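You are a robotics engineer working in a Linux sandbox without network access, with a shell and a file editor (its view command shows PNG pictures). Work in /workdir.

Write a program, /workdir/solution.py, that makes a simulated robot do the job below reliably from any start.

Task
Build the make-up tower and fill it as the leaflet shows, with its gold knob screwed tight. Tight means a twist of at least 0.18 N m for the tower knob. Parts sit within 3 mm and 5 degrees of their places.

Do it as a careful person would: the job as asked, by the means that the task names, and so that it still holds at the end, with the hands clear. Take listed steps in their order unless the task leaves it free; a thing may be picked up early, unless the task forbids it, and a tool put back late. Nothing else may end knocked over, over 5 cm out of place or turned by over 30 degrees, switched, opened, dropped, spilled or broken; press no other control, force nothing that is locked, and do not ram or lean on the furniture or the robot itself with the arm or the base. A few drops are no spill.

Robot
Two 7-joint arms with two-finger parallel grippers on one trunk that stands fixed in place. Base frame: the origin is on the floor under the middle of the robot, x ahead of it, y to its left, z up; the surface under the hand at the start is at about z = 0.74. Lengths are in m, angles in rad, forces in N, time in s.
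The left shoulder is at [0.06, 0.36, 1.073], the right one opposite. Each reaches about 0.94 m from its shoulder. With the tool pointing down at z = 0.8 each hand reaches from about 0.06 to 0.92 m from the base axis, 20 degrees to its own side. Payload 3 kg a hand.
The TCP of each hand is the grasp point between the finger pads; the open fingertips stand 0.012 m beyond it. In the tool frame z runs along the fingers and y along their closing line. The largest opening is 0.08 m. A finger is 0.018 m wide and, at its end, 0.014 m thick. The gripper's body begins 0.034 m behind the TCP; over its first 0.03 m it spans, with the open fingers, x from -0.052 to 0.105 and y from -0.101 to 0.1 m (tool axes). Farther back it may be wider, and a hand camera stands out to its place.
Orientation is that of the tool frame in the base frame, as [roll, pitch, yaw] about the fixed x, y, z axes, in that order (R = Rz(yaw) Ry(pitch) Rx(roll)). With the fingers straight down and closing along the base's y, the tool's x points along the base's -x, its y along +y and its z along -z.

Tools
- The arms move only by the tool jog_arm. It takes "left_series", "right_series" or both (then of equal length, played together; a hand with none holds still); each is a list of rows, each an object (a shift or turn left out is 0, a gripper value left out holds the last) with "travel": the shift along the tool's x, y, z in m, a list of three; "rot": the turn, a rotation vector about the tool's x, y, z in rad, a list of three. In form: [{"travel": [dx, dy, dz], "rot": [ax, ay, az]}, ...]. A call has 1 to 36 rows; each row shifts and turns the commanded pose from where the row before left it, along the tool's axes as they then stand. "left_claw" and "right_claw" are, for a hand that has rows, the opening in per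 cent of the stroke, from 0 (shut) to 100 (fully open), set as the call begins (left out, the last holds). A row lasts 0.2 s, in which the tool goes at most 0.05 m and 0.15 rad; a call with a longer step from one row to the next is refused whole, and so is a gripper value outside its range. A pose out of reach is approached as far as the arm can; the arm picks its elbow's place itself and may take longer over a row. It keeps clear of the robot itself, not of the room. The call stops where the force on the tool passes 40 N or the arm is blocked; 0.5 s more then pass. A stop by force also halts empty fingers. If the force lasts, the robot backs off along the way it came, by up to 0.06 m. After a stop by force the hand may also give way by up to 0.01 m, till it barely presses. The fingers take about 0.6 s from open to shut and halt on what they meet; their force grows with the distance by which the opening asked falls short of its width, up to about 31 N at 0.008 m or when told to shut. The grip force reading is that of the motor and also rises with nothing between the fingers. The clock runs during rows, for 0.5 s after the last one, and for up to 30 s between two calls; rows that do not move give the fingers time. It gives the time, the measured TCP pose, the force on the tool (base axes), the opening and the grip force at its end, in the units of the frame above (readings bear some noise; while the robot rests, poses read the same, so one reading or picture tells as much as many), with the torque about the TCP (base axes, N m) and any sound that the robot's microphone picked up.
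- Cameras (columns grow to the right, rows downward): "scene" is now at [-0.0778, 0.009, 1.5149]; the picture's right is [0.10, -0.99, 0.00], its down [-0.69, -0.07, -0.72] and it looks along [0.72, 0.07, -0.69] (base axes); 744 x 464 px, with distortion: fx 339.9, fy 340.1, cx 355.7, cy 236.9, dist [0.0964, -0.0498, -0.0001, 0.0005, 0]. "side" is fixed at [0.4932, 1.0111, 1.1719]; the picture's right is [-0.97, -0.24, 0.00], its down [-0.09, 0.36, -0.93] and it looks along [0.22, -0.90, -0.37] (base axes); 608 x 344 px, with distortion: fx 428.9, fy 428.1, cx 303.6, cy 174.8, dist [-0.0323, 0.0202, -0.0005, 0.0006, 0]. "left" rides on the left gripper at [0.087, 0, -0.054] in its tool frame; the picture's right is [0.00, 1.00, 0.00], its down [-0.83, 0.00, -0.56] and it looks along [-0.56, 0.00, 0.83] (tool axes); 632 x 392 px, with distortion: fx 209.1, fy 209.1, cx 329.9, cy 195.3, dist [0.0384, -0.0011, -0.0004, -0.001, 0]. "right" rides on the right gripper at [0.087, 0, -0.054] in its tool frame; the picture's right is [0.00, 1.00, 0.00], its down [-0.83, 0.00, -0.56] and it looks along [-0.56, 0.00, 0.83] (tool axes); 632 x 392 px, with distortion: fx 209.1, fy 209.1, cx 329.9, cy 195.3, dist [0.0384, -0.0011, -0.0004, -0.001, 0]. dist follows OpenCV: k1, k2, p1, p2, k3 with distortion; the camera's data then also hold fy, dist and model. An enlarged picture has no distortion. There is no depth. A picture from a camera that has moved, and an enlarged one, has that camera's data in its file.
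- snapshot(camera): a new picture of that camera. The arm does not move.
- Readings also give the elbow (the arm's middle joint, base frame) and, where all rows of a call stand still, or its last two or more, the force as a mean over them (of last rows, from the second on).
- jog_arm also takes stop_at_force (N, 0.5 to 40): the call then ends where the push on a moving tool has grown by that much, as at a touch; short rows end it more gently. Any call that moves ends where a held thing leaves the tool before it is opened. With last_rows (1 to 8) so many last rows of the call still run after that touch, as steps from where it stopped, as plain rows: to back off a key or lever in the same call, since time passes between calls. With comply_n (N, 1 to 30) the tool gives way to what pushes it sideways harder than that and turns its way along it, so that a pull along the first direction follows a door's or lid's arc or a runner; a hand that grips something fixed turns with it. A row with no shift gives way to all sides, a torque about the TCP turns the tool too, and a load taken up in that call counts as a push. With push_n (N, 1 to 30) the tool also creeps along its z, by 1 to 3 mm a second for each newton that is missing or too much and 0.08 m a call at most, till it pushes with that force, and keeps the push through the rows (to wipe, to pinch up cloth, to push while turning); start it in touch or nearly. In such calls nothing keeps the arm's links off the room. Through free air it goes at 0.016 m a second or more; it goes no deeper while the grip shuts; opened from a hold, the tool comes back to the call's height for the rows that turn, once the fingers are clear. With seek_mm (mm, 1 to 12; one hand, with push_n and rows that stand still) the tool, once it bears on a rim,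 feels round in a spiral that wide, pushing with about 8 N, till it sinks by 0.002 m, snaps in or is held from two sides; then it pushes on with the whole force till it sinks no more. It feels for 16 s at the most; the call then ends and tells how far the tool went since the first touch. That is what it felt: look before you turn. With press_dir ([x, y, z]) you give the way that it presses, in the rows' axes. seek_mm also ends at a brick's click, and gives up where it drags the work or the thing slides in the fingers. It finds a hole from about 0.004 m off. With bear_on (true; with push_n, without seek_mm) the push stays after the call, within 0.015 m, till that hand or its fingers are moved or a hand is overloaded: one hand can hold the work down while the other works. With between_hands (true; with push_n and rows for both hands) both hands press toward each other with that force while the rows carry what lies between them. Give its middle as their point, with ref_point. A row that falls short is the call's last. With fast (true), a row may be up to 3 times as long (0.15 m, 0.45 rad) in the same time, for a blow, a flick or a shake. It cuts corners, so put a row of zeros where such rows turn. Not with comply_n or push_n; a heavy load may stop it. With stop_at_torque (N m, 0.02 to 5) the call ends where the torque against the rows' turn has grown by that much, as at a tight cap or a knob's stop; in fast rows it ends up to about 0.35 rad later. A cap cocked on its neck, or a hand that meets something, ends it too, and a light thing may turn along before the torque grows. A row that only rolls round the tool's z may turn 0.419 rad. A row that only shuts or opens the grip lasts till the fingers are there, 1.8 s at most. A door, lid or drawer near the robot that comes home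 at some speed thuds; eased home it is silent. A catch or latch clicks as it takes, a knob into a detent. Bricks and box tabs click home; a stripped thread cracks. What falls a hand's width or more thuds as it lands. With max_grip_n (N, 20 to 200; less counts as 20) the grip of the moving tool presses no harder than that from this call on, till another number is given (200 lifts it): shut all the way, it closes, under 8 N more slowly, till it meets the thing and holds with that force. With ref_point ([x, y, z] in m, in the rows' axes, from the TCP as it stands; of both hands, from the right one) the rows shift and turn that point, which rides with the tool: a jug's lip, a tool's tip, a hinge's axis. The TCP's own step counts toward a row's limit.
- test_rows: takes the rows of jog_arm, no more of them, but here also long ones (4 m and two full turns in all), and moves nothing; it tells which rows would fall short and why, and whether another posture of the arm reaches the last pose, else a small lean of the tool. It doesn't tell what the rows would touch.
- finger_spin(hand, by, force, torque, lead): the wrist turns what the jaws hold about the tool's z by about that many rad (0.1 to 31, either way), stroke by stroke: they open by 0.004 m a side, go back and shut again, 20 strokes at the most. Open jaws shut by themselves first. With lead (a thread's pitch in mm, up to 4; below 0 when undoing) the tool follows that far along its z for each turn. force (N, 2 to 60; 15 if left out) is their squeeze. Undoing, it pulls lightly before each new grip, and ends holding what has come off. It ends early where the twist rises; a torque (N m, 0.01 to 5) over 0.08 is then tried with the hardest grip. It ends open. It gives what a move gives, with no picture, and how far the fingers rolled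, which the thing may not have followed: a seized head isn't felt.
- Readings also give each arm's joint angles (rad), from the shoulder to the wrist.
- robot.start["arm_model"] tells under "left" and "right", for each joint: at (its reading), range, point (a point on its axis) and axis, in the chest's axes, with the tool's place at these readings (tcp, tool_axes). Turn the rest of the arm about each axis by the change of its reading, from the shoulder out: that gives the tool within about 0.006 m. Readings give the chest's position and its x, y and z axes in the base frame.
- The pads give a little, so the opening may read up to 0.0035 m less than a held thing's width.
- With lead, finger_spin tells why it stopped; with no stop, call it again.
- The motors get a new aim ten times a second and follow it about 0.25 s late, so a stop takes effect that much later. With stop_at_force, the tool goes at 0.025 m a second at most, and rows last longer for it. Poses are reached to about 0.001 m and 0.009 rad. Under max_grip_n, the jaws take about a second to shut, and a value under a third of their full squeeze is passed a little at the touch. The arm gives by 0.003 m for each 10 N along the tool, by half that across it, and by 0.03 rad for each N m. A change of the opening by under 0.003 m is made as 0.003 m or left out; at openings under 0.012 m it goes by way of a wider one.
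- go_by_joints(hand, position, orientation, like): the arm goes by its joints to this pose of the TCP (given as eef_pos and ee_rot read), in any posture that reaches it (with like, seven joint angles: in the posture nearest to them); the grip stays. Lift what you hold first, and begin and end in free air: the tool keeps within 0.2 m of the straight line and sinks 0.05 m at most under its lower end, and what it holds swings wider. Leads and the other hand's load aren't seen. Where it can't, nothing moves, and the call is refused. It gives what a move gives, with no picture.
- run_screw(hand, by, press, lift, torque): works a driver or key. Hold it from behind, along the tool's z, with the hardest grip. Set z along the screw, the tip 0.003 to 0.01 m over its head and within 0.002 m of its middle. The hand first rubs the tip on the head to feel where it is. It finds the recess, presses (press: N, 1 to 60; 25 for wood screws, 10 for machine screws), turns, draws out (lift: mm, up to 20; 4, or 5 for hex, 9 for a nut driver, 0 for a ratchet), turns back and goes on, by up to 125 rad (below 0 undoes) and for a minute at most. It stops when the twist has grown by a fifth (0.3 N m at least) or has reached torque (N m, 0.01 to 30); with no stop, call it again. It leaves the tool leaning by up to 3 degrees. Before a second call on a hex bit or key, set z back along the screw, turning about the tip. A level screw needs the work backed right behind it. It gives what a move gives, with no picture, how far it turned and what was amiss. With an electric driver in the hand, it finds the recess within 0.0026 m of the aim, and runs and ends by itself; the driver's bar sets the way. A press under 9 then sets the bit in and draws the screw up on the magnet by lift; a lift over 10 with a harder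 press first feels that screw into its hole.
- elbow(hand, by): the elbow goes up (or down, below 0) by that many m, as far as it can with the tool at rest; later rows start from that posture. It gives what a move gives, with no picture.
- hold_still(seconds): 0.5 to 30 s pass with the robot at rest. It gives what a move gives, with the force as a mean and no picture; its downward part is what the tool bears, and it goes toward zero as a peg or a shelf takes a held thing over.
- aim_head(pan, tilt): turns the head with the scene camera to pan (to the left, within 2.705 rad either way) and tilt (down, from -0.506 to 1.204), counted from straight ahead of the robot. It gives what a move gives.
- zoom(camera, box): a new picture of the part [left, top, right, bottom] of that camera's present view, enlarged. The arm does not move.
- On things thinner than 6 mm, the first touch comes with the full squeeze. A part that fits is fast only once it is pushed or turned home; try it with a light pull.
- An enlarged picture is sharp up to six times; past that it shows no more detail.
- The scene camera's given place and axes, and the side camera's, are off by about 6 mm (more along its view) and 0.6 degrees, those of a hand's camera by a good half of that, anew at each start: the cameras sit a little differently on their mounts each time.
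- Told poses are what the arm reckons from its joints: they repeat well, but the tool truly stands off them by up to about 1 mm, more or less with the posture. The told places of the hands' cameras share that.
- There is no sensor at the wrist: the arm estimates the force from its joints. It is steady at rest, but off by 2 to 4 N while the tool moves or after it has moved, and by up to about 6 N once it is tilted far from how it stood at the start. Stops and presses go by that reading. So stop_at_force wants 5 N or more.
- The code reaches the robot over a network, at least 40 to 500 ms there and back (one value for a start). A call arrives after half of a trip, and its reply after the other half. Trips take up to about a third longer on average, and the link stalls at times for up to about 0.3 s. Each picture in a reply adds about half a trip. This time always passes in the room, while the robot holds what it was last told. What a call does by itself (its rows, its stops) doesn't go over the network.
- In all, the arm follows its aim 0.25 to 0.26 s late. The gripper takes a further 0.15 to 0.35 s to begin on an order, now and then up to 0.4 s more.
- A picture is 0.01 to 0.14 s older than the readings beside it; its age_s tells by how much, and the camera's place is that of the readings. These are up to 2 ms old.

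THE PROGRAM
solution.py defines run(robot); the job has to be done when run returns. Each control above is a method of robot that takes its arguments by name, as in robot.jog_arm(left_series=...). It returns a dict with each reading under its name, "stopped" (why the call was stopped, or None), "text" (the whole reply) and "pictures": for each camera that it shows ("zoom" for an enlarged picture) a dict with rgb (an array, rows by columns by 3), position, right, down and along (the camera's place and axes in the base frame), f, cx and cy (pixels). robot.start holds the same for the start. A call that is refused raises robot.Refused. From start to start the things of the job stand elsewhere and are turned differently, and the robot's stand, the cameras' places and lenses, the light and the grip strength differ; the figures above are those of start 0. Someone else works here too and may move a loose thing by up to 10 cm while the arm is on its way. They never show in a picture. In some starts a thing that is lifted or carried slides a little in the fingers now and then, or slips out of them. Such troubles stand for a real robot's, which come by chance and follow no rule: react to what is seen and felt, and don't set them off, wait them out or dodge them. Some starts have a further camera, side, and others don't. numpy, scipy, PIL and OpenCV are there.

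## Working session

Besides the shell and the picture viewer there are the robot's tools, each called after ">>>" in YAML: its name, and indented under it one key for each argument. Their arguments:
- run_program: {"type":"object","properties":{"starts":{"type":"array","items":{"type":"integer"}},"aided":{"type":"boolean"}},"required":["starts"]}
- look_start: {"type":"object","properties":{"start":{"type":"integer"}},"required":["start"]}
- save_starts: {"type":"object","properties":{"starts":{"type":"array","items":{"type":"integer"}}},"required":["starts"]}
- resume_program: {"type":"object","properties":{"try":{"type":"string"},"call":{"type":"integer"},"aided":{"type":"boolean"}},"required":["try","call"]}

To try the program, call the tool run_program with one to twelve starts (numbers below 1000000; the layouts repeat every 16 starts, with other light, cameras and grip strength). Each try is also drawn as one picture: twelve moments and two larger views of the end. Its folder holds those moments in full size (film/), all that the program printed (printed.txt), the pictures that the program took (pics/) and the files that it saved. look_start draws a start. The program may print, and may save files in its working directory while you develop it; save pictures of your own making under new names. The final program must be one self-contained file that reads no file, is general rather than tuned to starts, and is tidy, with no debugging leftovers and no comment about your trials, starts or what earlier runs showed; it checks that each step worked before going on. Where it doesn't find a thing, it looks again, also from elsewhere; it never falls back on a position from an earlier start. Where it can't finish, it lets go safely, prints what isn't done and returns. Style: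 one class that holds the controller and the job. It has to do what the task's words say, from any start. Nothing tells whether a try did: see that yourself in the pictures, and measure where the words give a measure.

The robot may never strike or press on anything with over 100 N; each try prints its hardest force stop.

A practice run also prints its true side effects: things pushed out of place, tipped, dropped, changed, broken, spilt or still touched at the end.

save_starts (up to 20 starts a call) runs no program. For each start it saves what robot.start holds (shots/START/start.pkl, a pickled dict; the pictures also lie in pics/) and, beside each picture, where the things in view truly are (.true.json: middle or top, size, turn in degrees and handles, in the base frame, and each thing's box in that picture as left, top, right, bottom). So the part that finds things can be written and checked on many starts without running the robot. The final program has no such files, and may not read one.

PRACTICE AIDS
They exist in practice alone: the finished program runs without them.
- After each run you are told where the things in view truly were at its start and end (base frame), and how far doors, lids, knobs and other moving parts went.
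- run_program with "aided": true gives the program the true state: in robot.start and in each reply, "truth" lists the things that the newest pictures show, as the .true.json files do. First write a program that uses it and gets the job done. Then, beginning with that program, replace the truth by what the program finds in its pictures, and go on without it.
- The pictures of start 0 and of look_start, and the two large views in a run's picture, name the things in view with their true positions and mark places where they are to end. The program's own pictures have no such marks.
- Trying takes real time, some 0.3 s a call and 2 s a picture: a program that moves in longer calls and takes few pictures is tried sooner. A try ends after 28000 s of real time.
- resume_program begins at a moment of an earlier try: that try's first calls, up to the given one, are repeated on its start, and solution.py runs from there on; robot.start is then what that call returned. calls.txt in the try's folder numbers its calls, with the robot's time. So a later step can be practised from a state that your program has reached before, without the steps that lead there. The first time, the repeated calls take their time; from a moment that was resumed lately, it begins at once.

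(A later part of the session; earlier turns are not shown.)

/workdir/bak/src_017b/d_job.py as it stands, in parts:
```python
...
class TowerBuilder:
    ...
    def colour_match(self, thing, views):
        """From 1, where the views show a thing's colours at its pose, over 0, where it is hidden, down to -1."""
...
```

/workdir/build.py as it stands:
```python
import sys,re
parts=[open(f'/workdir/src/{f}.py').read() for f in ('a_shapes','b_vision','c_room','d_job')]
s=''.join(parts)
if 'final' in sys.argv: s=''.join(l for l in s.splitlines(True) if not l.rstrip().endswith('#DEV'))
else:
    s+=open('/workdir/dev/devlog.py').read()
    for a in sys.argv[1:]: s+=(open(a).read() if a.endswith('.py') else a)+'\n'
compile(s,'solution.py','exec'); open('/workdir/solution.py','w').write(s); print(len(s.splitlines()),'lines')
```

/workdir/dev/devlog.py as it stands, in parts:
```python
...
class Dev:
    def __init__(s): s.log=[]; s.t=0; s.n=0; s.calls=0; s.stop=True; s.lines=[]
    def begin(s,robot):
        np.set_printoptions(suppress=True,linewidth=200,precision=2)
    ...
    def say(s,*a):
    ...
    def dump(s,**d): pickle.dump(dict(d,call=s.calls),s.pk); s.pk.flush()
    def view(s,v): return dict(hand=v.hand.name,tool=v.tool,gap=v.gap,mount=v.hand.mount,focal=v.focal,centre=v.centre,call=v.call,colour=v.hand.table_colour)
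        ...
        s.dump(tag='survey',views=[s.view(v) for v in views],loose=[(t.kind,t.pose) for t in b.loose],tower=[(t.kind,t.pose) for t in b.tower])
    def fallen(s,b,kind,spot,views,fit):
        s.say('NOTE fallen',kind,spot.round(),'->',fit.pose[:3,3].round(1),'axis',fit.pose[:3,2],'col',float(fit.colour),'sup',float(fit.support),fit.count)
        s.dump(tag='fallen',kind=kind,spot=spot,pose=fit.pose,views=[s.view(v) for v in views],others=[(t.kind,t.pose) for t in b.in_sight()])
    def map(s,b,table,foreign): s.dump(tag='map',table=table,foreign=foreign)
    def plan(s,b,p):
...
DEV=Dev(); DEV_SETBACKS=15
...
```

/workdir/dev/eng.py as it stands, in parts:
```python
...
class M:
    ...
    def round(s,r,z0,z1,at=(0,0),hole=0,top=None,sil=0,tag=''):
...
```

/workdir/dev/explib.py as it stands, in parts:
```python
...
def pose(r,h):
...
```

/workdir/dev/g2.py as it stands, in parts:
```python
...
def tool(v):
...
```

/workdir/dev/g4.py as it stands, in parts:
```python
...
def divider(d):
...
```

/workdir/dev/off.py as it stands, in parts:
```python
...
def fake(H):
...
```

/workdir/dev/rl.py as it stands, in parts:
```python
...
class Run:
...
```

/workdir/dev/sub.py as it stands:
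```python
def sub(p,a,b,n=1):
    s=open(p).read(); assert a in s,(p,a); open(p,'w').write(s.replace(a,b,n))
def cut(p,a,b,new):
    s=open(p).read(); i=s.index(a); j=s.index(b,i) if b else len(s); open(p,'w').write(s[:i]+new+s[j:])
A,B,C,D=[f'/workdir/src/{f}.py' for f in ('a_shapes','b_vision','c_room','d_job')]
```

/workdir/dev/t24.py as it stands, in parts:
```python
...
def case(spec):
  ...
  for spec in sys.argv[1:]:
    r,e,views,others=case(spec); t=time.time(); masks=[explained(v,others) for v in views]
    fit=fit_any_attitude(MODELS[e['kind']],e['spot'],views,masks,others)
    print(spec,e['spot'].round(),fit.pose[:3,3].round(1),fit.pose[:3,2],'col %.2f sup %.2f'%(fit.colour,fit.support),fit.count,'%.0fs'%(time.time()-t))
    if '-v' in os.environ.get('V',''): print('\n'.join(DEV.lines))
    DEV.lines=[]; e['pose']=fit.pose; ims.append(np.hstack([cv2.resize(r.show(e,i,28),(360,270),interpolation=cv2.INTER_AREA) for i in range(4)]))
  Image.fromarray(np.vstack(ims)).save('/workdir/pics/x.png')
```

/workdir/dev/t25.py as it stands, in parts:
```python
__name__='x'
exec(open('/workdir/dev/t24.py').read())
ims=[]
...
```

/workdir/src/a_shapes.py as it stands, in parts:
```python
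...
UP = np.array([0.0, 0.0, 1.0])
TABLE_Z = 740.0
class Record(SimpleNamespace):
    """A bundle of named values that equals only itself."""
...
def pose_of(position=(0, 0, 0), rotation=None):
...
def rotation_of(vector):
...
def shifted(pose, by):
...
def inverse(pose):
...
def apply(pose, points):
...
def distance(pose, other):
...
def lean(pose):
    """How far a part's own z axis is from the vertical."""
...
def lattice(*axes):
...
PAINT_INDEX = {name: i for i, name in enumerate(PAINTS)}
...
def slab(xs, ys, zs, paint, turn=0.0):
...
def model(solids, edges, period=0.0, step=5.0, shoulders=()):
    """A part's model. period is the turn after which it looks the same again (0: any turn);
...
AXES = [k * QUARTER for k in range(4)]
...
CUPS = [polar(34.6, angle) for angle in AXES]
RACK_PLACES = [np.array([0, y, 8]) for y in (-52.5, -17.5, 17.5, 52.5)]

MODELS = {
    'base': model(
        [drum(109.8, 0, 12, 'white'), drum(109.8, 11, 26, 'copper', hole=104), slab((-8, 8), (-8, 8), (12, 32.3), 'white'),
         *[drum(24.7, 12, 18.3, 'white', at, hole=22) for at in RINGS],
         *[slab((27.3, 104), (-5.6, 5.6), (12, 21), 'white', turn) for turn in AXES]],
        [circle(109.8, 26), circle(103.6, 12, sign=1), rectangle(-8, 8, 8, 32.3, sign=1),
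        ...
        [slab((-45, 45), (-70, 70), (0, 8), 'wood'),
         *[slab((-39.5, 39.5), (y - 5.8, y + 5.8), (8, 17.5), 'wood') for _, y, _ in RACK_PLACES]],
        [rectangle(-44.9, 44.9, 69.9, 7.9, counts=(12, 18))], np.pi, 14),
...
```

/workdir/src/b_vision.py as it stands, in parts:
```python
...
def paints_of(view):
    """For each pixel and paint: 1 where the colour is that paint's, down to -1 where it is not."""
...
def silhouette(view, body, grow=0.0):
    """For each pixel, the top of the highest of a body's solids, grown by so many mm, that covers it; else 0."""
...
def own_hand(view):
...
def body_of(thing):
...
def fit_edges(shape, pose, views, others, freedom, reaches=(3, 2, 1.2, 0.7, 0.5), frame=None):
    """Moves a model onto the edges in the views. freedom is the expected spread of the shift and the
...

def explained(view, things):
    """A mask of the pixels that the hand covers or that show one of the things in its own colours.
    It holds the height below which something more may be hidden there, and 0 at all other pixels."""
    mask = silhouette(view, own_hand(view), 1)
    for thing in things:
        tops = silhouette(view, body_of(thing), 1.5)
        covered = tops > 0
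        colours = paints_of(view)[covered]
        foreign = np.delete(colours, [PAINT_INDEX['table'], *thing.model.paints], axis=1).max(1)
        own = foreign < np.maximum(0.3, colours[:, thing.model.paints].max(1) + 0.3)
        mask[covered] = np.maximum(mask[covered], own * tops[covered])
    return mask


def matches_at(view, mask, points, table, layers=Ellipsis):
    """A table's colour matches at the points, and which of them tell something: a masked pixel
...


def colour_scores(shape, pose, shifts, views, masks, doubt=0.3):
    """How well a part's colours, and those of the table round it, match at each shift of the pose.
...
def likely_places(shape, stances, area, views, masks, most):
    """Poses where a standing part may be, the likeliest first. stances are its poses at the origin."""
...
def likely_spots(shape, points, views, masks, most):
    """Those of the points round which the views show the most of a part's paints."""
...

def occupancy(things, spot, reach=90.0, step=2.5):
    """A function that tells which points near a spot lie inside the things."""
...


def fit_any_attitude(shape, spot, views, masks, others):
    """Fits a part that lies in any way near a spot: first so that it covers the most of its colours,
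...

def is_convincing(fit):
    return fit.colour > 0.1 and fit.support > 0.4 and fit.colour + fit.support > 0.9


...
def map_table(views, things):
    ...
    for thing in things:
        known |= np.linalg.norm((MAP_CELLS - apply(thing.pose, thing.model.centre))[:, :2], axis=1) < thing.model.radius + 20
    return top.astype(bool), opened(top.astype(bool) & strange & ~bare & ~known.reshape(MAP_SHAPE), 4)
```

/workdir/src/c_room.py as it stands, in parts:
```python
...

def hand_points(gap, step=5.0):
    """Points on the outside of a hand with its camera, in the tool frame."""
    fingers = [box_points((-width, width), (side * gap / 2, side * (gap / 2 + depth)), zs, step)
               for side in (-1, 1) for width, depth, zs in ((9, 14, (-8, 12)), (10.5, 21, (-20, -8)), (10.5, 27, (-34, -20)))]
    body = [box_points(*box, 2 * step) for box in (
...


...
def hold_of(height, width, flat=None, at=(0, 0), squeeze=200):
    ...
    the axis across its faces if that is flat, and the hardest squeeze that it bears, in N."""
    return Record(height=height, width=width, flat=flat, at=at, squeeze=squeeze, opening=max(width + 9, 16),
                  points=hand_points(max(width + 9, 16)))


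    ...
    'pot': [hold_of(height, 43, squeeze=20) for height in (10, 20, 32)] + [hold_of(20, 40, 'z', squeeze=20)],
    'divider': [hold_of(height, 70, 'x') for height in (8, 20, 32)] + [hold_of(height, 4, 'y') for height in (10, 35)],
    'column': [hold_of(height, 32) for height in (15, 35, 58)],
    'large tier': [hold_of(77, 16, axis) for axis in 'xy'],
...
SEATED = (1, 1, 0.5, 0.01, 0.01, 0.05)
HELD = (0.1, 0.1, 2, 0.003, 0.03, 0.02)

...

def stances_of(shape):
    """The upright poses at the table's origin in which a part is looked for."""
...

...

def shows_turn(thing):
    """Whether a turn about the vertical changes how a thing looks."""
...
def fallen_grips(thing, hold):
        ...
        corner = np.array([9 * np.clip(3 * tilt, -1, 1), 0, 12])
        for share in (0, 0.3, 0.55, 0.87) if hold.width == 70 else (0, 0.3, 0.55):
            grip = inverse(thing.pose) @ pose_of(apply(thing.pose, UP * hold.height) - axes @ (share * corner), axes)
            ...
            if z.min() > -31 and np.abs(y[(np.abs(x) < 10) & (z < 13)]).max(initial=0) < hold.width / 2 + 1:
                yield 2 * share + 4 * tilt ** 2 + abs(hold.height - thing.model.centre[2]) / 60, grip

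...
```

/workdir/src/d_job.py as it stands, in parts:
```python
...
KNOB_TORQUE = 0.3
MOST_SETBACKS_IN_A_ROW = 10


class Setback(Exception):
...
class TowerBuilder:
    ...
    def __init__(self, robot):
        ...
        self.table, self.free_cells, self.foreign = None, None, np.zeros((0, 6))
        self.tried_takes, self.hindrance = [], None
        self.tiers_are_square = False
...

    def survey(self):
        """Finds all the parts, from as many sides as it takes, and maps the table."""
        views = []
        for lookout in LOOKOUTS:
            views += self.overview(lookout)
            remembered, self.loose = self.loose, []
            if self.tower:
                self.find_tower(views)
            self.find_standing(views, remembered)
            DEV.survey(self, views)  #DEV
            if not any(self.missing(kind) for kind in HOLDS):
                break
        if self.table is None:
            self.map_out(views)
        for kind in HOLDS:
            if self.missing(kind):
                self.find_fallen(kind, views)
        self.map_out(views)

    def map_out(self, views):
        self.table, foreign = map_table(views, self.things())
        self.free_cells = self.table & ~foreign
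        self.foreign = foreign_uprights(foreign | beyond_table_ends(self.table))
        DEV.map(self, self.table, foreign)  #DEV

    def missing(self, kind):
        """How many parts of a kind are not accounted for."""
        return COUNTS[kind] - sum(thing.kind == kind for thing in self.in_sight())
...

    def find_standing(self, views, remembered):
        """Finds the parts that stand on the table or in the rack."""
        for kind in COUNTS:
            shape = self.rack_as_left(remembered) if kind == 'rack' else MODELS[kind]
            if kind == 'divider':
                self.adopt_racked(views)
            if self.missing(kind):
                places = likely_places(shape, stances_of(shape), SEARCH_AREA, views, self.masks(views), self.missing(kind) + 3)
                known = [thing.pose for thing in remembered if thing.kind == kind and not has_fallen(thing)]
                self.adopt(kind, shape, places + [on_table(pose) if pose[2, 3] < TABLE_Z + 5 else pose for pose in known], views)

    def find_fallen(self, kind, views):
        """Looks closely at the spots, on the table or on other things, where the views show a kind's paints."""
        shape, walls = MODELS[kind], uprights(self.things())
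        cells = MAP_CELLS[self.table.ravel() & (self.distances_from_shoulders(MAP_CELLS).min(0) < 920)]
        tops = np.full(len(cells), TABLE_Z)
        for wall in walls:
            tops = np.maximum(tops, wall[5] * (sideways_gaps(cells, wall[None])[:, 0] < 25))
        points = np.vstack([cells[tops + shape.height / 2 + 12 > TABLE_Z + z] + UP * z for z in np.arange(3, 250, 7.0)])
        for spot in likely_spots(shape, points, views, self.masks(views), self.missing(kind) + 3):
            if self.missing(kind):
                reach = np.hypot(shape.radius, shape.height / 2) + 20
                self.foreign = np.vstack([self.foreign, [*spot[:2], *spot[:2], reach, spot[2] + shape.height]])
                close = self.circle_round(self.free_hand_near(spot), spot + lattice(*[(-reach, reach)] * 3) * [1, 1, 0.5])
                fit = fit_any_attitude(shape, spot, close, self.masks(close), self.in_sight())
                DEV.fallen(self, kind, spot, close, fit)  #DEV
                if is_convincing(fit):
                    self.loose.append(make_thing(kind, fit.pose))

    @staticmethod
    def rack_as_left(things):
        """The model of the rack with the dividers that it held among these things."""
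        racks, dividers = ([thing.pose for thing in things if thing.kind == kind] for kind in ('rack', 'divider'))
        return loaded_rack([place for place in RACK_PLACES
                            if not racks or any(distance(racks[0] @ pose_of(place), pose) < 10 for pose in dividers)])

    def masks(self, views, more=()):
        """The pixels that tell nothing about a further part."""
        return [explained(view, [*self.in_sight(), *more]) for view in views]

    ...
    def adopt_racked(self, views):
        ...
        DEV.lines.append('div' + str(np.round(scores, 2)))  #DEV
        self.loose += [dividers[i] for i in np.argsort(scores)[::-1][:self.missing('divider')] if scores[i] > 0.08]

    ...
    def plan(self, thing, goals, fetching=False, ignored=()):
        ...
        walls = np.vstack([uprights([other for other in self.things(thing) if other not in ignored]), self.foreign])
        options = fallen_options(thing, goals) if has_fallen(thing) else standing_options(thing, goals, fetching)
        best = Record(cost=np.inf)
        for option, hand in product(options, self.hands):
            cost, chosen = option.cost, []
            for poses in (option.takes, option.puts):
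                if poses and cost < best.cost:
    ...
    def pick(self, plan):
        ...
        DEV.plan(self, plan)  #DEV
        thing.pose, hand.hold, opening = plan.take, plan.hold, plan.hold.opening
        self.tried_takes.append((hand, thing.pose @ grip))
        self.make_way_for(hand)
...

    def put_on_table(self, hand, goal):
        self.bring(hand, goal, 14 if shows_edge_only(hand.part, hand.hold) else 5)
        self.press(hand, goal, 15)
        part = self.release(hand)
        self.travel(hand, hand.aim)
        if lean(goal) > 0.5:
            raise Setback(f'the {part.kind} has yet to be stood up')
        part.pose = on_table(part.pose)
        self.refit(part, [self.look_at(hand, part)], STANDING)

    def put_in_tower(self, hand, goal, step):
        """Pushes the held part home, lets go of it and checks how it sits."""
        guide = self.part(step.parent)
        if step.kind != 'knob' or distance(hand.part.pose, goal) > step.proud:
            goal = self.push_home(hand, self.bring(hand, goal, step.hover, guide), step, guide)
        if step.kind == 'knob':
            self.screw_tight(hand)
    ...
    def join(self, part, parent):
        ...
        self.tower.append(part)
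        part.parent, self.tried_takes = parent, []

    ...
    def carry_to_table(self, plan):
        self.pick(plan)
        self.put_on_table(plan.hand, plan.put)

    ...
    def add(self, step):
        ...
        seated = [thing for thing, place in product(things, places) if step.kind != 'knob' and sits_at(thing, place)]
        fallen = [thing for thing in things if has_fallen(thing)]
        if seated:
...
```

View /workdir/pics/x.png

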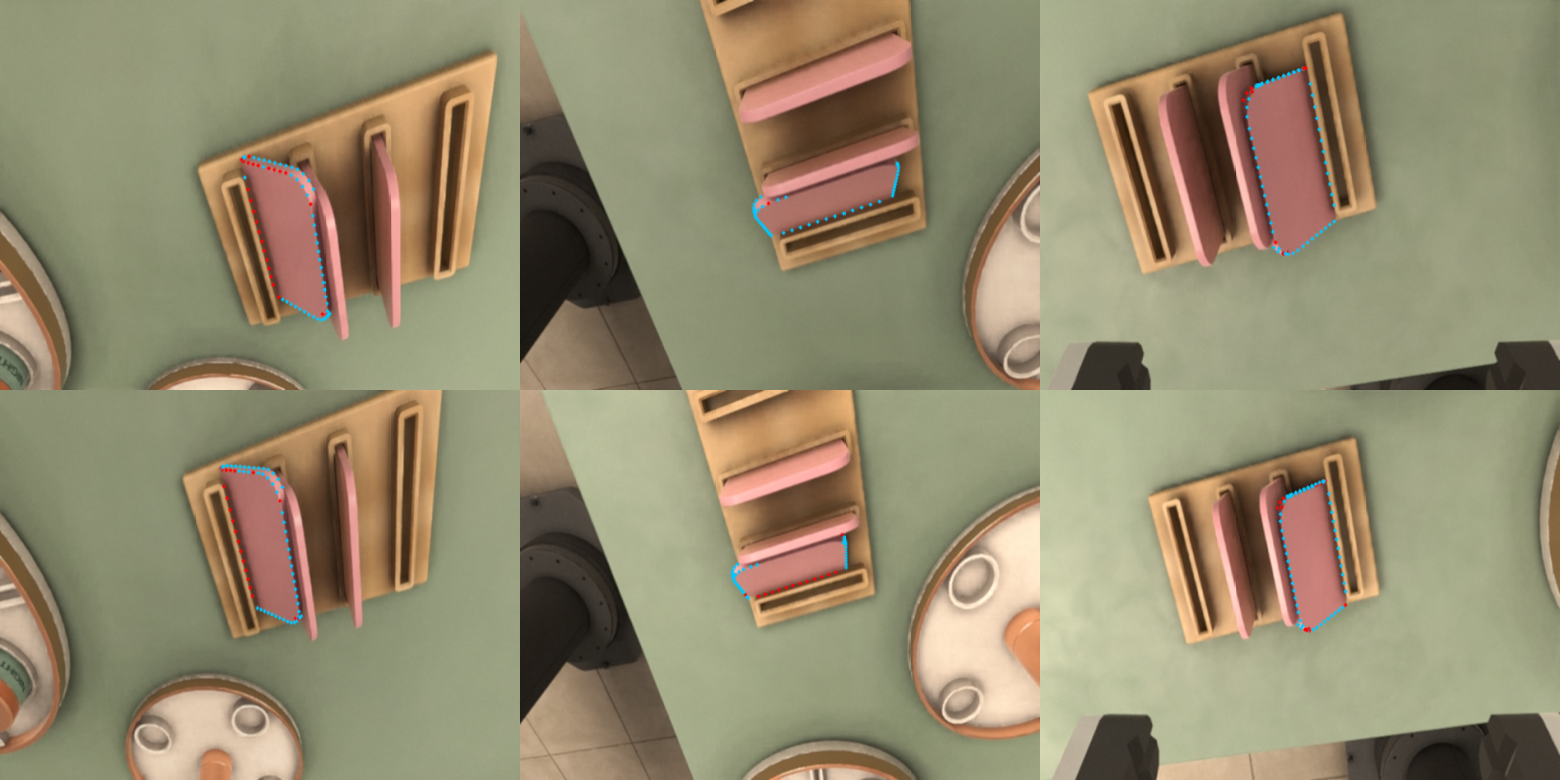

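```bash
cd /workdir && cat > /tmp/p5.py <<'E'
exec(open('/workdir/dev/sub.py').read())
# ---- holds
sub(C,'''def hand_points(gap, step=5.0):
    """Points on the outside of a hand with its camera, in the tool frame."""
    fingers = [box_points((-width, width), (side * gap / 2, side * (gap / 2 + depth)), zs, step)
''','''def hand_points(gap, step=5.0, stroke=0.0):
    """Points on the outside of a hand with its camera, in the tool frame, and of what its fingers sweep in a stroke."""
    fingers = [box_points((-width, width), (side * (gap - stroke) / 2, side * (gap / 2 + depth)), zs, step)
''')
sub(C,'''    return Record(height=height, width=width, flat=flat, at=at, squeeze=squeeze, opening=max(width + 9, 16),
                  points=hand_points(max(width + 9, 16)))
''','''    opening = max(width + 9, 16)
    return Record(height=height, width=width, flat=flat, at=at, squeeze=squeeze, opening=opening,
                  points=hand_points(opening, stroke=(opening - width) * (width > 44)))
''')
sub(C,"""    'divider': [hold_of(height, 70, 'x') for height in (8, 20, 32)] + [hold_of(height, 4, 'y') for height in (10, 35)],
""","""    'divider': [*[hold_of(height, 70, 'x') for height in (8, 14, 20, 26, 32)], hold_of(10, 4, 'y'), hold_of(35, 4, 'y'), hold_of(22.7, 45.4, 'z')],
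""")
sub(C,"(0, 0.3, 0.55, 0.87) if hold.width == 70 else","(0, 0.3, 0.55, 0.87) if thing.kind == 'divider' else")
sub(C,"yield 2 * share + 4 * tilt ** 2 + abs(","yield 2 * share + 4 * tilt ** 2 + 15 * roll ** 2 + abs(")
sub(C,"HELD = (","PUSHED_OVER = (1, 1, 0.3, 0.1, 0.005, 0.02)\nHELD = (")
sub(C,'''def stances_of(''','''def settled(pose):
    """A pose, stood upright on the table if it nearly does so."""
    return on_table(pose) if lean(pose) < 0.1 and pose[2, 3] < TABLE_Z + 4 else pose


def stances_of(''')
sub(C,'''def shows_turn(''','''def centre_of(thing):
    return apply(thing.pose, thing.model.centre)


def pushed_over(divider, views):
    """A divider as the views show it: one that has fallen against it tips it in its slot."""
    fits = [fit_edges(divider.model, divider.pose @ pose_of(rotation=rotation_of([tip, 0, 0])), views, [], PUSHED_OVER, frame=divider.pose)
            for tip in (0, -0.1, 0.1)]
    return make_thing('divider', max(fits, key=lambda fit: fit.support).pose)


def shows_turn(''')
# ---- survey
sub(D,"self.tried_takes, self.hindrance = [], None","self.tried_takes, self.suspect, self.hindrance = [], None, None")
cut(D,"    def survey(self):","    def map_out(",'''    def survey(self):
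        """Finds all the parts, from as many sides as it takes, and maps the table. What may be
        the suspect, the part that has last slipped or not been taken, gets a close look."""
        suspect, self.suspect = self.suspect, None
        views, trusted = [], [thing for thing in self.loose if thing is not suspect]
        for lookout in LOOKOUTS:
            views += self.overview(lookout)
            remembered, self.loose = [thing for thing in self.loose if thing is not suspect or not has_fallen(thing)], []
            if self.tower:
                self.find_tower(views)
            self.find_standing(views, remembered)
            DEV.survey(self, views)  #DEV
            if not any(self.missing(kind) for kind in HOLDS):
                break
        if self.table is None:
            self.map_out(views)
        doubtful = [thing for thing in self.loose if suspect and thing.kind == suspect.kind
                    and all(distance(thing.pose, other.pose) > 7 for other in trusted)]
        self.loose = [thing for thing in self.loose if thing not in doubtful]
        for thing in doubtful:
            self.examine(thing.kind, centre_of(thing))
        for kind in HOLDS:
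            if self.missing(kind):
                self.find_fallen(kind, views)
        self.map_out(views)

''')
cut(D,"    def find_standing(","    @staticmethod",'''    def find_standing(self, views, remembered):
        """Finds the parts that stand on the table or in the rack, or still lie where they have fallen."""
        for kind in COUNTS:
            shape = self.rack_as_left(remembered) if kind == 'rack' else MODELS[kind]
            known = [thing for thing in remembered if thing.kind == kind]
            self.loose += [thing for thing in known if has_fallen(thing) and colour_match(thing, views, self.in_sight()) > 0.3]
            if kind == 'divider':
                self.adopt_racked(views)
            if self.missing(kind):
                places = likely_places(shape, stances_of(shape), SEARCH_AREA, views, self.masks(views), self.missing(kind) + 3)
                self.adopt(kind, shape, places + [settled(thing.pose) for thing in known if not has_fallen(thing)], views)

    def find_fallen(self, kind, views):
        """Examines the spots, on the table or on other things, where the views show a kind's paints."""
        shape, walls = MODELS[kind], uprights(self.things())
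        cells = MAP_CELLS[self.table.ravel() & (self.distances_from_shoulders(MAP_CELLS).min(0) < 920)]
        tops = np.full(len(cells), TABLE_Z)
        for wall in walls:
            tops = np.maximum(tops, wall[5] * (sideways_gaps(cells, wall[None])[:, 0] < 25))
        points = np.vstack([cells[tops + shape.height / 2 + 12 > TABLE_Z + z] + UP * z for z in np.arange(3, 250, 7.0)])
        for spot in likely_spots(shape, points, views, self.masks(views), self.missing(kind) + 3):
            if self.missing(kind):
                self.examine(kind, spot)

    def examine(self, kind, spot):
        """Looks closely, from several sides, for a part that lies in any way near a spot, and adopts it if it is there."""
        shape, foreign = MODELS[kind], self.foreign
        reach = np.hypot(shape.radius, shape.height / 2) + 20
        self.foreign = np.vstack([foreign, [*spot[:2], *spot[:2], reach, spot[2] + shape.height]])
        views = self.circle_round(self.free_hand_near(spot), spot + lattice(*[(-reach, reach)] * 3) * [1, 1, 0.5])
        self.foreign = foreign
        others = [pushed_over(thing, views) if thing.kind == 'divider' and np.linalg.norm(centre_of(thing) - spot) < 80 else thing
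                  for thing in self.in_sight()]
        fit = fit_any_attitude(shape, spot, views, [explained(view, others) for view in views], others)
        DEV.fallen(self, kind, spot, views, fit)  #DEV
        if is_convincing(fit):
            self.loose.append(make_thing(kind, settled(fit.pose)))

''')
sub(D,'''        options = fallen_options(thing, goals) if has_fallen(thing) else standing_options(thing, goals, fetching)
''','''        options = fallen_options(thing, goals) if has_fallen(thing) else standing_options(thing, goals, fetching)
        if has_fallen(thing):
            # The fingertips may come right down onto what it lies on.
            walls[walls[:, 5] < centre_of(thing)[2] + 2, 5] -= 4.5
''')
sub(D,'''        thing.pose, hand.hold, opening = plan.take, plan.hold, plan.hold.opening
''','''        if len(self.tried_takes) >= MOST_TAKES_IN_A_ROW:
            raise Setback('all these takes have brought no further part into the tower')
        thing.pose, hand.hold, opening, self.suspect = plan.take, plan.hold, plan.hold.opening, thing
''')
sub(D,"MOST_SETBACKS_IN_A_ROW = 10\n","MOST_SETBACKS_IN_A_ROW = 10\nMOST_TAKES_IN_A_ROW = 25\n")
cut(D,"    def put_on_table(","    def put_in_tower(",'''    def put_on_table(self, hand, goal):
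        self.bring(hand, goal, 14 if shows_edge_only(hand.part, hand.hold) else 5)
        self.press(hand, goal, 15)
        part = self.release(hand)
        self.travel(hand, hand.aim)
        if has_fallen(part) or hand.hold in FALLEN_HOLDS[part.kind]:
            self.loose.remove(part)
            self.examine(part.kind, centre_of(part))
            if self.missing(part.kind):
                raise Setback(f'the {part.kind} is not where it was put')
        else:
            part.pose = on_table(part.pose)
            self.refit(part, [self.look_at(hand, part)], STANDING)
        self.suspect = None

''')
sub(D,"part.parent, self.tried_takes = parent, []","part.parent, self.tried_takes, self.suspect = parent, [], None")
cut(D,"        fallen = [thing for thing in things if has_fallen(thing)]","            self.pick(plan)\n            self.put_in_tower",'''        standing = [thing for thing in things if not has_fallen(thing)]
        if seated:
            self.join(seated[0], self.part(step.parent))
        elif not standing:
            self.carry_to_table(self.prepare(things[:1], self.free_spots(things[0])))
        elif not any(self.put_aside(thing) for thing in things if has_fallen(thing)):
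            on_tower = [thing for thing in standing if distance(thing.pose, self.tower[0].pose) < 200 and thing.pose[2, 3] > TABLE_Z + 10]
            plan = self.prepare(on_tower or standing, places)
''')
sub(B,"MAP_CELLS - apply(thing.pose, thing.model.centre))","MAP_CELLS - centre_of(thing))")
E
python /tmp/p5.py && python build.py && sed -n '/def prepare/,/def set_base/p;/def add/,/def inspect/p' src/d_job.py
```

```text
2049 lines
    def prepare(self, things, goals, fetching=False):
        """A plan that takes one of the things to one of the goals; first moves what makes that impossible."""
        for _ in range(4):
            plan = min((self.plan(thing, goals, fetching) for thing in things), key=lambda plan: plan.cost)
            if plan.cost < np.inf:
                return plan
            keep_clear = [np.array([[*pose[:2, 3], *pose[:2, 3], 130, TABLE_Z] for pose in (things[0].pose, *goals)])]
            if not any(self.put_aside(thing, keep_clear) for thing in [*self.in_the_way_of(things[0], goals), things[0]]):
                if not any(self.put_aside(thing, keep_clear) for thing in self.in_the_way_of(things[0], self.free_spots(things[0]))):
                    break
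        raise Setback(f'there is no way to take the {things[0].kind} to its place')

    def set_base(self):
    def add(self, step):
        """Brings one more part of a step into the tower, or first stands up one that has fallen."""
        things, places = self.loose_of(step.kind), self.open_places(step)
        seated = [thing for thing, place in product(things, places) if step.kind != 'knob' and sits_at(thing, place)]
        standing = [thing for thing in things if not has_fallen(thing)]
        if seated:
            self.join(seated[0], self.part(step.parent))
        elif not standing:
            self.carry_to_table(self.prepare(things[:1], self.free_spots(things[0])))
        elif not any(self.put_aside(thing) for thing in things if has_fallen(thing)):
            on_tower = [thing for thing in standing if distance(thing.pose, self.tower[0].pose) < 200 and thing.pose[2, 3] > TABLE_Z + 10]
            plan = self.prepare(on_tower or standing, places)
            self.pick(plan)
            self.put_in_tower(plan.hand, plan.put, step)

    def inspect(self):
```

```bash
cd /workdir && cat > /tmp/p6.py <<'E'
exec(open('/workdir/dev/sub.py').read())
sub(D,"self.examine(thing.kind, centre_of(thing))","self.examine(thing)")
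sub(D,"self.examine(kind, spot)","self.examine(make_thing(kind, pose_of(spot - shape.centre)))")
cut(D,"    def examine(","    @staticmethod",'''    def examine(self, thing):
        """Looks closely, from several sides, for a part that may lie in any way near its pose.
        Tells whether it is there, and then counts it as loose."""
        shape, spot, foreign = thing.model, centre_of(thing), self.foreign
        reach = np.hypot(shape.radius, shape.height / 2) + 20
        self.foreign = np.vstack([foreign, [*spot[:2], *spot[:2], reach, spot[2] + shape.height]])
        views = self.circle_round(self.free_hand_near(spot), spot + lattice(*[(-reach, reach)] * 3) * [1, 1, 0.5])
        self.foreign = foreign
        others = [pushed_over(other, views) if other.kind == 'divider' and np.linalg.norm(centre_of(other) - spot) < 80 else other
                  for other in self.in_sight()]
        fit = fit_any_attitude(shape, thing.pose, views, [explained(view, others) for view in views], others)
        DEV.fallen(self, thing, views, fit)  #DEV
        if is_convincing(fit):
            thing.pose = settled(fit.pose)
            self.loose.append(thing)
        return is_convincing(fit)

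''')
sub(D,'''            self.examine(part.kind, centre_of(part))
            if self.missing(part.kind):
''','''            if not self.examine(part):
''')
cut(B,"def fit_any_attitude(","def is_convincing(",'''def fit_any_attitude(shape, guess, views, masks, others):
    """Fits a part that lies in any way near a guess at its pose: first so that it covers the most of its
    colours without entering the other things, ever more finely and also end for end, then by its edges."""
    def best_shift(centre, rotation, reach, count):
        pose = pose_of(centre - rotation @ shape.centre, rotation)
        shifts = lattice(*[np.linspace(-reach, reach, count)] * 3)
        shifts[:, 2] = np.maximum(shifts[:, 2], TABLE_Z - apply(pose, shape.hull)[:, 2].min())
        scores = colour_scores(shape, pose, shifts, views, masks, doubt=30)
        scores -= 0.3 * occupied(apply(pose, shape.skin[::2, :3]) + shifts[:, None]).mean(1)
        return Record(score=scores.max(), centre=centre + shifts[scores.argmax()], rotation=rotation)

    def refined(start):
        for angle, axis in product((0.2, 0.1, 0.1, 0.05), np.eye(3)):
            start = max((best_shift(start.centre, rotation_of(turn * axis) @ start.rotation, 20 * angle, 3)
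                         for turn in (0, -angle, angle)), key=lambda option: option.score)
        return start

    def best_of(starts, count):
        return sorted(starts, key=lambda start: -start.score)[:count]

    spot = apply(guess, shape.centre)
    occupied = occupancy(others, spot, shape.radius + 70)
    starts = best_of(map(refined, best_of((best_shift(spot, rotation, 21, 7) for rotation in attitudes_of(shape)), 10)), 4)
    starts += [refined(best_shift(start.centre, start.rotation * [1, -1, -1], 10, 5)) for start in starts if shape.radius < 40]
    fits, freedom = [], (4, 4, 4, 0.1, 0.1, 0.2 * (shape.period > 0))
    for frame in [pose_of(spot, guess[:3, :3]), *[pose_of(start.centre, start.rotation) for start in starts]]:
        fits.append(fit_edges(shape, frame @ pose_of(-shape.centre), views, others, freedom, (3, 2, 2, 2, 1.2, 0.7, 0.5), frame))
        fits[-1].colour = colour_score(shape, fits[-1].pose, views, masks)
        DEV.tries.append(f'{frame[:3, 3].round()} {frame[:3, 2].round(2)} {fits[-1].colour:.2f} {fits[-1].support:.2f}')  #DEV
    return max(fits, key=lambda fit: fit.colour + fit.support)


''')
sub(B,"def occupancy(things, spot, reach=90.0, step=2.5):","def occupancy(things, spot, reach, step=2.5):")
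sub(A,"*[slab((27.3, 104), (-5.6, 5.6), (12, 21), 'white', turn) for turn in AXES]],","*[slab((27.3, 104), wall, (12, 21), 'white', turn) for turn in AXES for wall in SLOT_WALLS]],")
sub(A,"*[slab((-39.5, 39.5), (y - 5.8, y + 5.8), (8, 17.5), 'wood') for _, y, _ in RACK_PLACES]],","*[slab((-39.5, 39.5), y + wall, (8, 17.5), 'wood') for _, y, _ in RACK_PLACES for wall in SLOT_WALLS]],")
sub(A,"RACK_PLACES = [","SLOT_WALLS = np.array([(-5.7, -1.5), (1.5, 5.7)])\nRACK_PLACES = [")
L='/workdir/dev/devlog.py'
sub(L,"s.lines=[]\n    def begin","s.lines=[]; s.tries=[]\n    def begin")
cut(L,"    def fallen(","    def map(",'''    def fallen(s,b,thing,views,fit):
        kind,spot=thing.kind,centre_of(thing)
        s.say('NOTE fallen',kind,spot.round(),'->',fit.pose[:3,3].round(1),'axis',fit.pose[:3,2],'col',float(fit.colour),'sup',float(fit.support),fit.count)
        s.say('   tries',' | '.join(s.tries)); s.tries=[]
        s.dump(tag='fallen',kind=kind,spot=spot,guess=thing.pose,pose=fit.pose,views=[s.view(v) for v in views],others=[(t.kind,t.pose) for t in b.in_sight()])
''')
cut('/workdir/dev/t24.py',"    r,e,views,others=case(spec); t=","    print(spec",'''    r,e,views,others=case(spec); t=time.time(); m=MODELS[e['kind']]
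    others=[pushed_over(o,views) if o.kind=='divider' and np.linalg.norm(centre_of(o)-e['spot'])<80 else o for o in others]; masks=[explained(v,others) for v in views]
    fit=fit_any_attitude(m,e.get('guess',pose_of(e['spot']-m.centre)),views,masks,others)
''')
sub('/workdir/dev/t24.py',"join(DEV.lines))\n    DEV.lines=[]","join(DEV.tries))\n    DEV.tries=[]")
E
python /tmp/p6.py && python build.py && python dev/t24.py 021_start3:362 021_start3:374 021_start3:386 017_start33:151 017_start33:503 017_start33:540 017_start42:496 020_start44:385 020_start44:502 020_start44:925; ls dev; head -c 1500 dev/t21.py
```

```text
2053 lines
021_start3:362 [661. 251. 756.] [677.6 242.2 749.9] [-0.059  0.674  0.736] col 0.92 sup 0.77 287 11s
021_start3:374 [679. 260. 809.] [677.5 242.  750.3] [-0.055  0.681  0.73 ] col 0.91 sup 0.81 254 10s
021_start3:386 [708. 258. 751.] [670.6 281.  771.2] [ 0.182 -0.902 -0.392] col 0.62 sup 0.32 279 10s
017_start33:151 [596. 147. 753.] [591.5 129.9 761.3] [-0.402  0.915  0.019] col 0.61 sup 0.81 407 5s
017_start33:503 [527. 237. 755.] [492.4 233.5 760.4] [-0.351  0.936 -0.02 ] col -0.08 sup 0.11 553 6s
017_start33:540 [ 679. -343.  756.] [ 689.4 -356.6  754.7] [-0.629  0.777 -0.026] col 0.83 sup 0.66 568 6s
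017_start42:496 [ 708. -195.  756.] [ 686.6 -192.6  754.7] [ 0.991 -0.132 -0.024] col 0.76 sup 0.64 543 7s
020_start44:385 [ 702. -168.  757.] [ 730.1 -157.6  755.7] [-0.951 -0.31   0.008] col 0.83 sup 0.86 385 6s
020_start44:502 [ 762. -223.  757.] [ 777.5 -237.4  755.3] [-0.705  0.709  0.003] col 0.80 sup 0.89 392 5s
020_start44:925 [ 661. -442.  750.] [ 672.  -488.1  749.7] [-0.245  0.969  0.001] col 0.83 sup 0.67 471 5s
base_fit.pkl
data.py
devlog.py
dg.py
drops.py
e1.py
e2.py
e3.py
e4.py
e5.py
e6.py
e7.py
e8.py
eng.py
explib.py
g0.py
g1.py
g2.py
g3.py
g4.py
lib.py
mounts.pkl
off.py
rl.py
sub.py
t1.py
t10.py
t11.py
t12.py
t13.py
t14.py
t15.py
t16.py
t17.py
t18.py
t19.py
t2.py
t20.py
t21.py
t22.py
t23.py
t24.py
t25.py
t3.py
t3b.py
t4.py
t5.py
t6.py
t7.py
t8.py
t9.py
vm.py
world0.pkl
world1.pkl
world10.pkl
world11.pkl
world12.pkl
world13.pkl
world14.pkl
world15.pkl
world2.pkl
world3.pkl
world4.pkl
world5.pkl
world6.pkl
world7.pkl
world8.pkl
world9.pkl
exec(open('/workdir/dev/rl.py').read())
for d in sorted(glob.glob('/workdir/runs/017_*'))[::2]:
    r=Run(os.path.basename(d))
    for e in r.L:
        if e['tag']!='grip' or e['kind']!='divider': continue
        v=r.view(e['views'][0]); shape=MODELS[e['kind']]; others=[make_thing(*o) for o in e['others']]
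        frame=pose_of(v.tool[:3,3],about_z(heading(v.tool))); fr=(0.05,0.1,1,0.003,0.002,0.02)
        fits=[fit_edges(shape,shifted(e['before'],-UP*dz),[v],others,fr,(1.2,0.7,0.5),frame) for dz in np.arange(-9,9.1,1.5)]
        print(d[-2:],e['call'],' '.join(f'{100*f.support:3.0f}' for f in fits),'|',' '.join(f'{(f.pose-e["before"])[2,3]:.1f}' for f in fits[5:8]))
```

```bash
cd /workdir && cat > dev/t26.py <<'E'
# survey regression on recorded views
exec(open('/workdir/dev/rl.py').read())
import sys
for pat in sys.argv[1:]:
  for d in sorted(glob.glob('/workdir/runs/'+pat+'*')):
    r=Run(os.path.basename(d)); S=[e for e in r.L if e['tag']=='survey']; e=S[0]; b=fake(r.H); views=[r.view(v) for v in e['views']]; t=time.time()
    b.find_standing(views,[]); old=[make_thing(*o) for o in e['loose']]
    dev=[min([distance(t.pose,o.pose) for o in old if o.kind==t.kind],default=99) for t in b.loose]
    print(d[-11:],len(old),len(b.loose),'%.1f'%max(dev),'%.0fs'%(time.time()-t),' '.join(DEV.lines)); DEV.lines=[]
E
(python dev/t26.py 017_start3 > /tmp/o1.txt &) ; python dev/t26.py 017_start4 > /tmp/o2.txt; sleep 45; cat /tmp/o1.txt /tmp/o2.txt | cut -c1-330; grep -h -m1 survey runs/017_start3[23]/log.txt | cut -c1-330
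```

```text
017_start32 22 21 0.0 23s bas83/89 (59/47) lar73/85 (73/85) sma69/83 (13/36) rac52/97 (52/96) div[0.38 0.27 0.03 0.35] col73/90 (6/44) pot74/87 pot78/76 pot79/73 pot78/74 (75/52) lip60/77 lip56/78 lip51/82 lip58/73 bot68/88 bot69/87 bot66/87 bot64/88 kno70/92 (69/90)
017_start33 22 22 0.3 21s bas81/91 (47/46) lar74/79 (72/70) sma64/88 (63/86) rac71/92 (59/63) div[0.75 0.51 0.49 0.36] col80/94 (25/22) pot78/87 pot79/84 pot75/80 pot63/78 lip56/86 lip56/84 lip51/88 lip44/82 bot71/88 bot68/88 bot67/88 bot62/86 kno70/91 (50/52)
017_start34 22 20 0.1 21s bas83/90 (67/46) lar81/90 (80/88) sma62/81 (15/38) rac42/93 (43/90) div[ 0.33  0.33 -0.06  0.06] col59/86 (21/59) pot79/83 pot81/80 pot78/82 pot74/80 lip69/74 lip55/82 lip55/66 lip43/67 bot67/84 bot64/86 bot69/80 bot57/80 kno69/92
017_start35 22 22 0.1 22s bas83/92 (66/50) lar76/90 (49/45) sma69/83 (2/46) rac74/89 (66/81) div[0.72 0.49 0.48 0.51] col61/94 (48/61) pot79/91 pot81/88 pot79/83 pot84/68 (74/59) lip58/85 lip55/85 lip56/83 lip36/82 bot66/91 bot62/89 bot58/91 bot47/86 kno67/94
017_start37 22 22 0.0 22s bas82/92 (63/43) lar71/86 (71/86) sma63/81 (6/23) rac69/92 (51/67) div[0.74 0.52 0.5  0.49] col64/85 (28/30) pot83/85 pot81/86 pot80/81 pot67/81 lip62/76 lip54/81 lip49/81 lip35/61 bot69/87 bot66/87 bot70/86 bot62/86 kno68/93
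017_start38 22 22 10.4 22s bas78/84 (58/67) lar69/69 (68/69) sma64/82 (25/19) rac47/92 (47/91) div[0.34 0.34 0.04 0.16] div15/93 col73/96 (73/95) pot76/75 pot77/64 pot67/74 pot73/54 lip60/85 lip54/77 lip46/84 lip58/57 bot65/91 bot66/88 bot67/87 bot67/86 kno70/91
017_start39 21 21 0.1 20s bas83/91 (59/49) lar74/82 (74/82) sma59/65 (5/25) rac51/91 (50/61) div[0.3  0.19 0.21 0.33] col77/86 (76/80) pot82/87 pot81/81 pot77/70 pot62/73 lip47/65 lip45/55 lip32/59 bot59/72 bot57/74 bot49/69 bot53/59 kno63/60
017_start40 22 21 0.5 24s bas81/85 (62/43) lar76/84 (76/83) sma65/81 (4/42) rac62/88 (61/85) div[ 0.73  0.51  0.36 -0.02] (div11/58) col58/94 (19/33) pot78/82 pot80/78 pot80/75 pot79/75 (78/74) lip59/81 lip50/82 lip56/71 lip45/77 bot70/83 bot65/85 bot64/84 bot49/79 kno64/90 (65/87)
017_start41 22 21 0.1 23s bas82/91 (56/49) lar72/88 (72/88) sma70/82 (23/17) rac55/93 (55/93) div[ 0.38  0.13 -0.02  0.35] col78/96 (3/44) pot83/82 pot80/82 pot73/80 pot70/65 lip51/80 lip47/85 lip60/69 lip46/78 bot71/90 bot69/89 bot65/87 bot62/88 kno68/83
017_start42 22 22 0.1 20s bas81/90 (68/47) lar78/88 (78/88) sma62/84 (62/83) rac70/88 (73/73) div[0.75 0.5  0.51 0.34] col72/94 (21/37) pot80/87 pot77/87 pot80/82 pot73/77 (68/50) lip58/81 lip51/84 lip53/75 lip42/73 bot69/87 bot68/88 bot63/91 bot44/80 kno61/77
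017_start43 22 22 0.3 24s bas82/88 (63/45) lar73/86 (77/47) sma69/83 (6/30) rac67/91 (46/68) div[0.46 0.37 0.37 0.7 ] col72/91 (70/90) pot75/81 pot78/77 pot64/78 pot74/66 lip59/83 lip53/87 lip57/75 lip48/77 bot70/86 bot65/85 bot62/84 bot60/85 kno66/75
017_start44 22 22 0.0 22s bas81/87 (56/48) lar79/90 (79/90) sma56/73 (6/17) rac49/97 (49/96) div[0.44 0.31 0.1  0.36] col76/80 (15/34) pot82/77 pot76/79 pot60/79 pot66/73 lip55/73 lip54/66 lip51/62 lip45/67 bot62/76 bot52/86 bot55/77 bot60/70 kno71/65 (32/48)
[42 60] survey bas82/89 (59/47) lar74/85 (74/85) sma69/83 (14/36) rac61/96 (35/75) div[0.43 0.4  0.28 0.46] col73/90 (40/51) pot73/87 pot78/76 pot80/73 pot78/74 (75/52) lip61/77 lip57/78 lip51/82 lip59/73 bot69/88 bot69/87 bot67/87 bot65/88 kno70/92 (69/90) missing {}
[42 62] survey bas80/91 (46/46) lar74/79 (72/70) sma61/88 (60/86) rac81/91 (68/65) div[0.86 0.78 0.8  0.76] col81/94 (20/22) pot78/87 pot79/84 pot75/80 pot64/78 lip56/86 lip56/84 lip51/88 lip50/82 bot71/88 bot70/88 bot71/88 bot64/86 kno70/91 (50/52) missing {}
```

```bash
cd /workdir && cat > /tmp/p7.py <<'E'
exec(open('/workdir/dev/sub.py').read())
cut(B,"def explained(","def matches_at(",'''def explained(view, things):
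    """A mask of the pixels that the hand covers or that may well show one of the things. It holds
    the height below which something more may be hidden there, and 0 at all other pixels."""
    mask = silhouette(view, own_hand(view), 1)
    for thing in things:
        tops = silhouette(view, body_of(thing), 1.5)
        covered = tops > 0
        colours = paints_of(view)[covered]
        own, foreign = colours[:, thing.model.paints].max(1), np.delete(colours, [PAINT_INDEX['table'], *thing.model.paints], axis=1).max(1)
        heights = np.where(own > 0.5, tops[covered], np.inf)
        mask[covered] = np.maximum(mask[covered], np.where(foreign < np.maximum(0.3, own + 0.3), heights, 0))
    return mask


''')
E
python /tmp/p7.py; (python dev/t26.py 017_start3[248] > /tmp/o1.txt; python dev/t24.py 021_start3:362 021_start3:374 >> /tmp/o1.txt) & python dev/t26.py 017_start4[014] > /tmp/o2.txt; wait; cat /tmp/o1.txt /tmp/o2.txt | sed 's/ col[0-9].*//' | cut -c1-330; grep -h -m1 -o "div\[[^]]*\]" runs/017_start3[248]/log.txt runs/017_start4[014]/log.txt
```

```text
017_start32 22 22 0.0 23s bas83/89 (59/47) lar73/85 (73/85) sma69/83 (13/36) rac52/97 (52/96) div[0.42 0.38 0.25 0.39]
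017_start34 22 22 0.1 22s bas83/90 (67/46) lar81/90 (80/88) sma62/81 (15/38) rac42/93 (43/90) div[0.33 0.33 0.16 0.23]
017_start38 22 22 0.1 21s bas78/84 (58/67) lar69/69 (68/69) sma64/82 (25/19) rac47/92 (47/91) div[0.35 0.35 0.24 0.3 ]
021_start3:362 [661. 251. 756.] [677.6 242.2 749.9] [-0.059  0.674  0.737] col 0.92 sup 0.77 287 10s
021_start3:374 [679. 260. 809.] [677.5 241.9 750.4] [-0.054  0.681  0.73 ] col 0.92 sup 0.82 250 9s
017_start40 22 22 0.5 22s bas81/85 (62/43) lar76/84 (76/83) sma65/81 (4/42) rac62/88 (61/85) div[0.73 0.51 0.37 0.11]
017_start41 22 22 0.1 22s bas82/91 (56/49) lar72/88 (72/88) sma70/82 (23/17) rac55/93 (55/93) div[0.44 0.29 0.17 0.35]
017_start44 22 22 0.0 21s bas81/87 (56/48) lar79/90 (79/90) sma56/73 (6/17) rac49/97 (49/96) div[0.46 0.38 0.27 0.42]
div[0.43 0.4  0.28 0.46]
div[0.69 0.68 0.21 0.26]
div[0.75 0.75 0.31 0.34]
div[0.84 0.83 0.77 0.14]
div[0.46 0.32 0.21 0.75]
div[0.47 0.4  0.3  0.48]
```

```bash
cd /workdir && sed -i 's/if scores\[i\] > 0.08\]/if scores[i] > 0.06]/' src/d_job.py && cat > dev/drops.py <<'E'
# dev only: lets parts go in mid air
_bring=TowerBuilder.bring
def _dropping(self,hand,goal,hover,guide=None):
    if not hasattr(self,'rng'):
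        self.rng=np.random.default_rng(int(abs(self.robot.start['left_eef_pos'][0])*1e4)+int(self.robot.start['pictures']['left']['rgb'].sum())+DROP_SEED)
        self.drop_at={k:set(self.rng.permutation(COUNTS[k])[:DROP_EACH]) for k in DROP_KINDS}
    kind=hand.part.kind; n=sum(p.kind==kind for p in self.tower)
    if (guide or kind=='base') and n in self.drop_at.get(kind,()):
        self.drop_at[kind].discard(n); r=self.rng.random()
        if r<DROP_OVER or r>0.5+DROP_OVER/2:
            share=self.rng.uniform(0.75,1) if r<DROP_OVER else self.rng.uniform(0,0.3)
            self.travel(hand,between(hand,hand.aim,goal@inverse(hand.grip),[share])[0])
        else: self.move(hand,[shifted(hand.aim,UP*self.rng.uniform(35,90))])
        DEV.say('NOTE DROP',kind,(hand.tool@hand.grip)[:3,3].round())
        hand.part=None
        self.jog(hand,paced(hand,[hand.aim,shifted(hand.aim,[*self.rng.uniform(-20,20,2),40])],8),hand.hold.opening+6)
        raise Setback(f'the {kind} has slipped out of the fingers')
    return _bring(self,hand,goal,hover,guide)
TowerBuilder.bring=_dropping
DROP_SEED=0; DROP_OVER=0.0; DROP_EACH=1; DROP_KINDS=list(HOLDS)
def only(*kinds):
    global STEPS
    STEPS=[s for s in STEPS if s.kind in kinds]
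    if 'small tier' not in kinds: TowerBuilder.inspect=lambda s:None
E
python build.py dev/drops.py "DROP_KINDS=['divider']; DROP_EACH=4; only('divider'); DEV_SETBACKS=14"
```

```text
2079 lines
```

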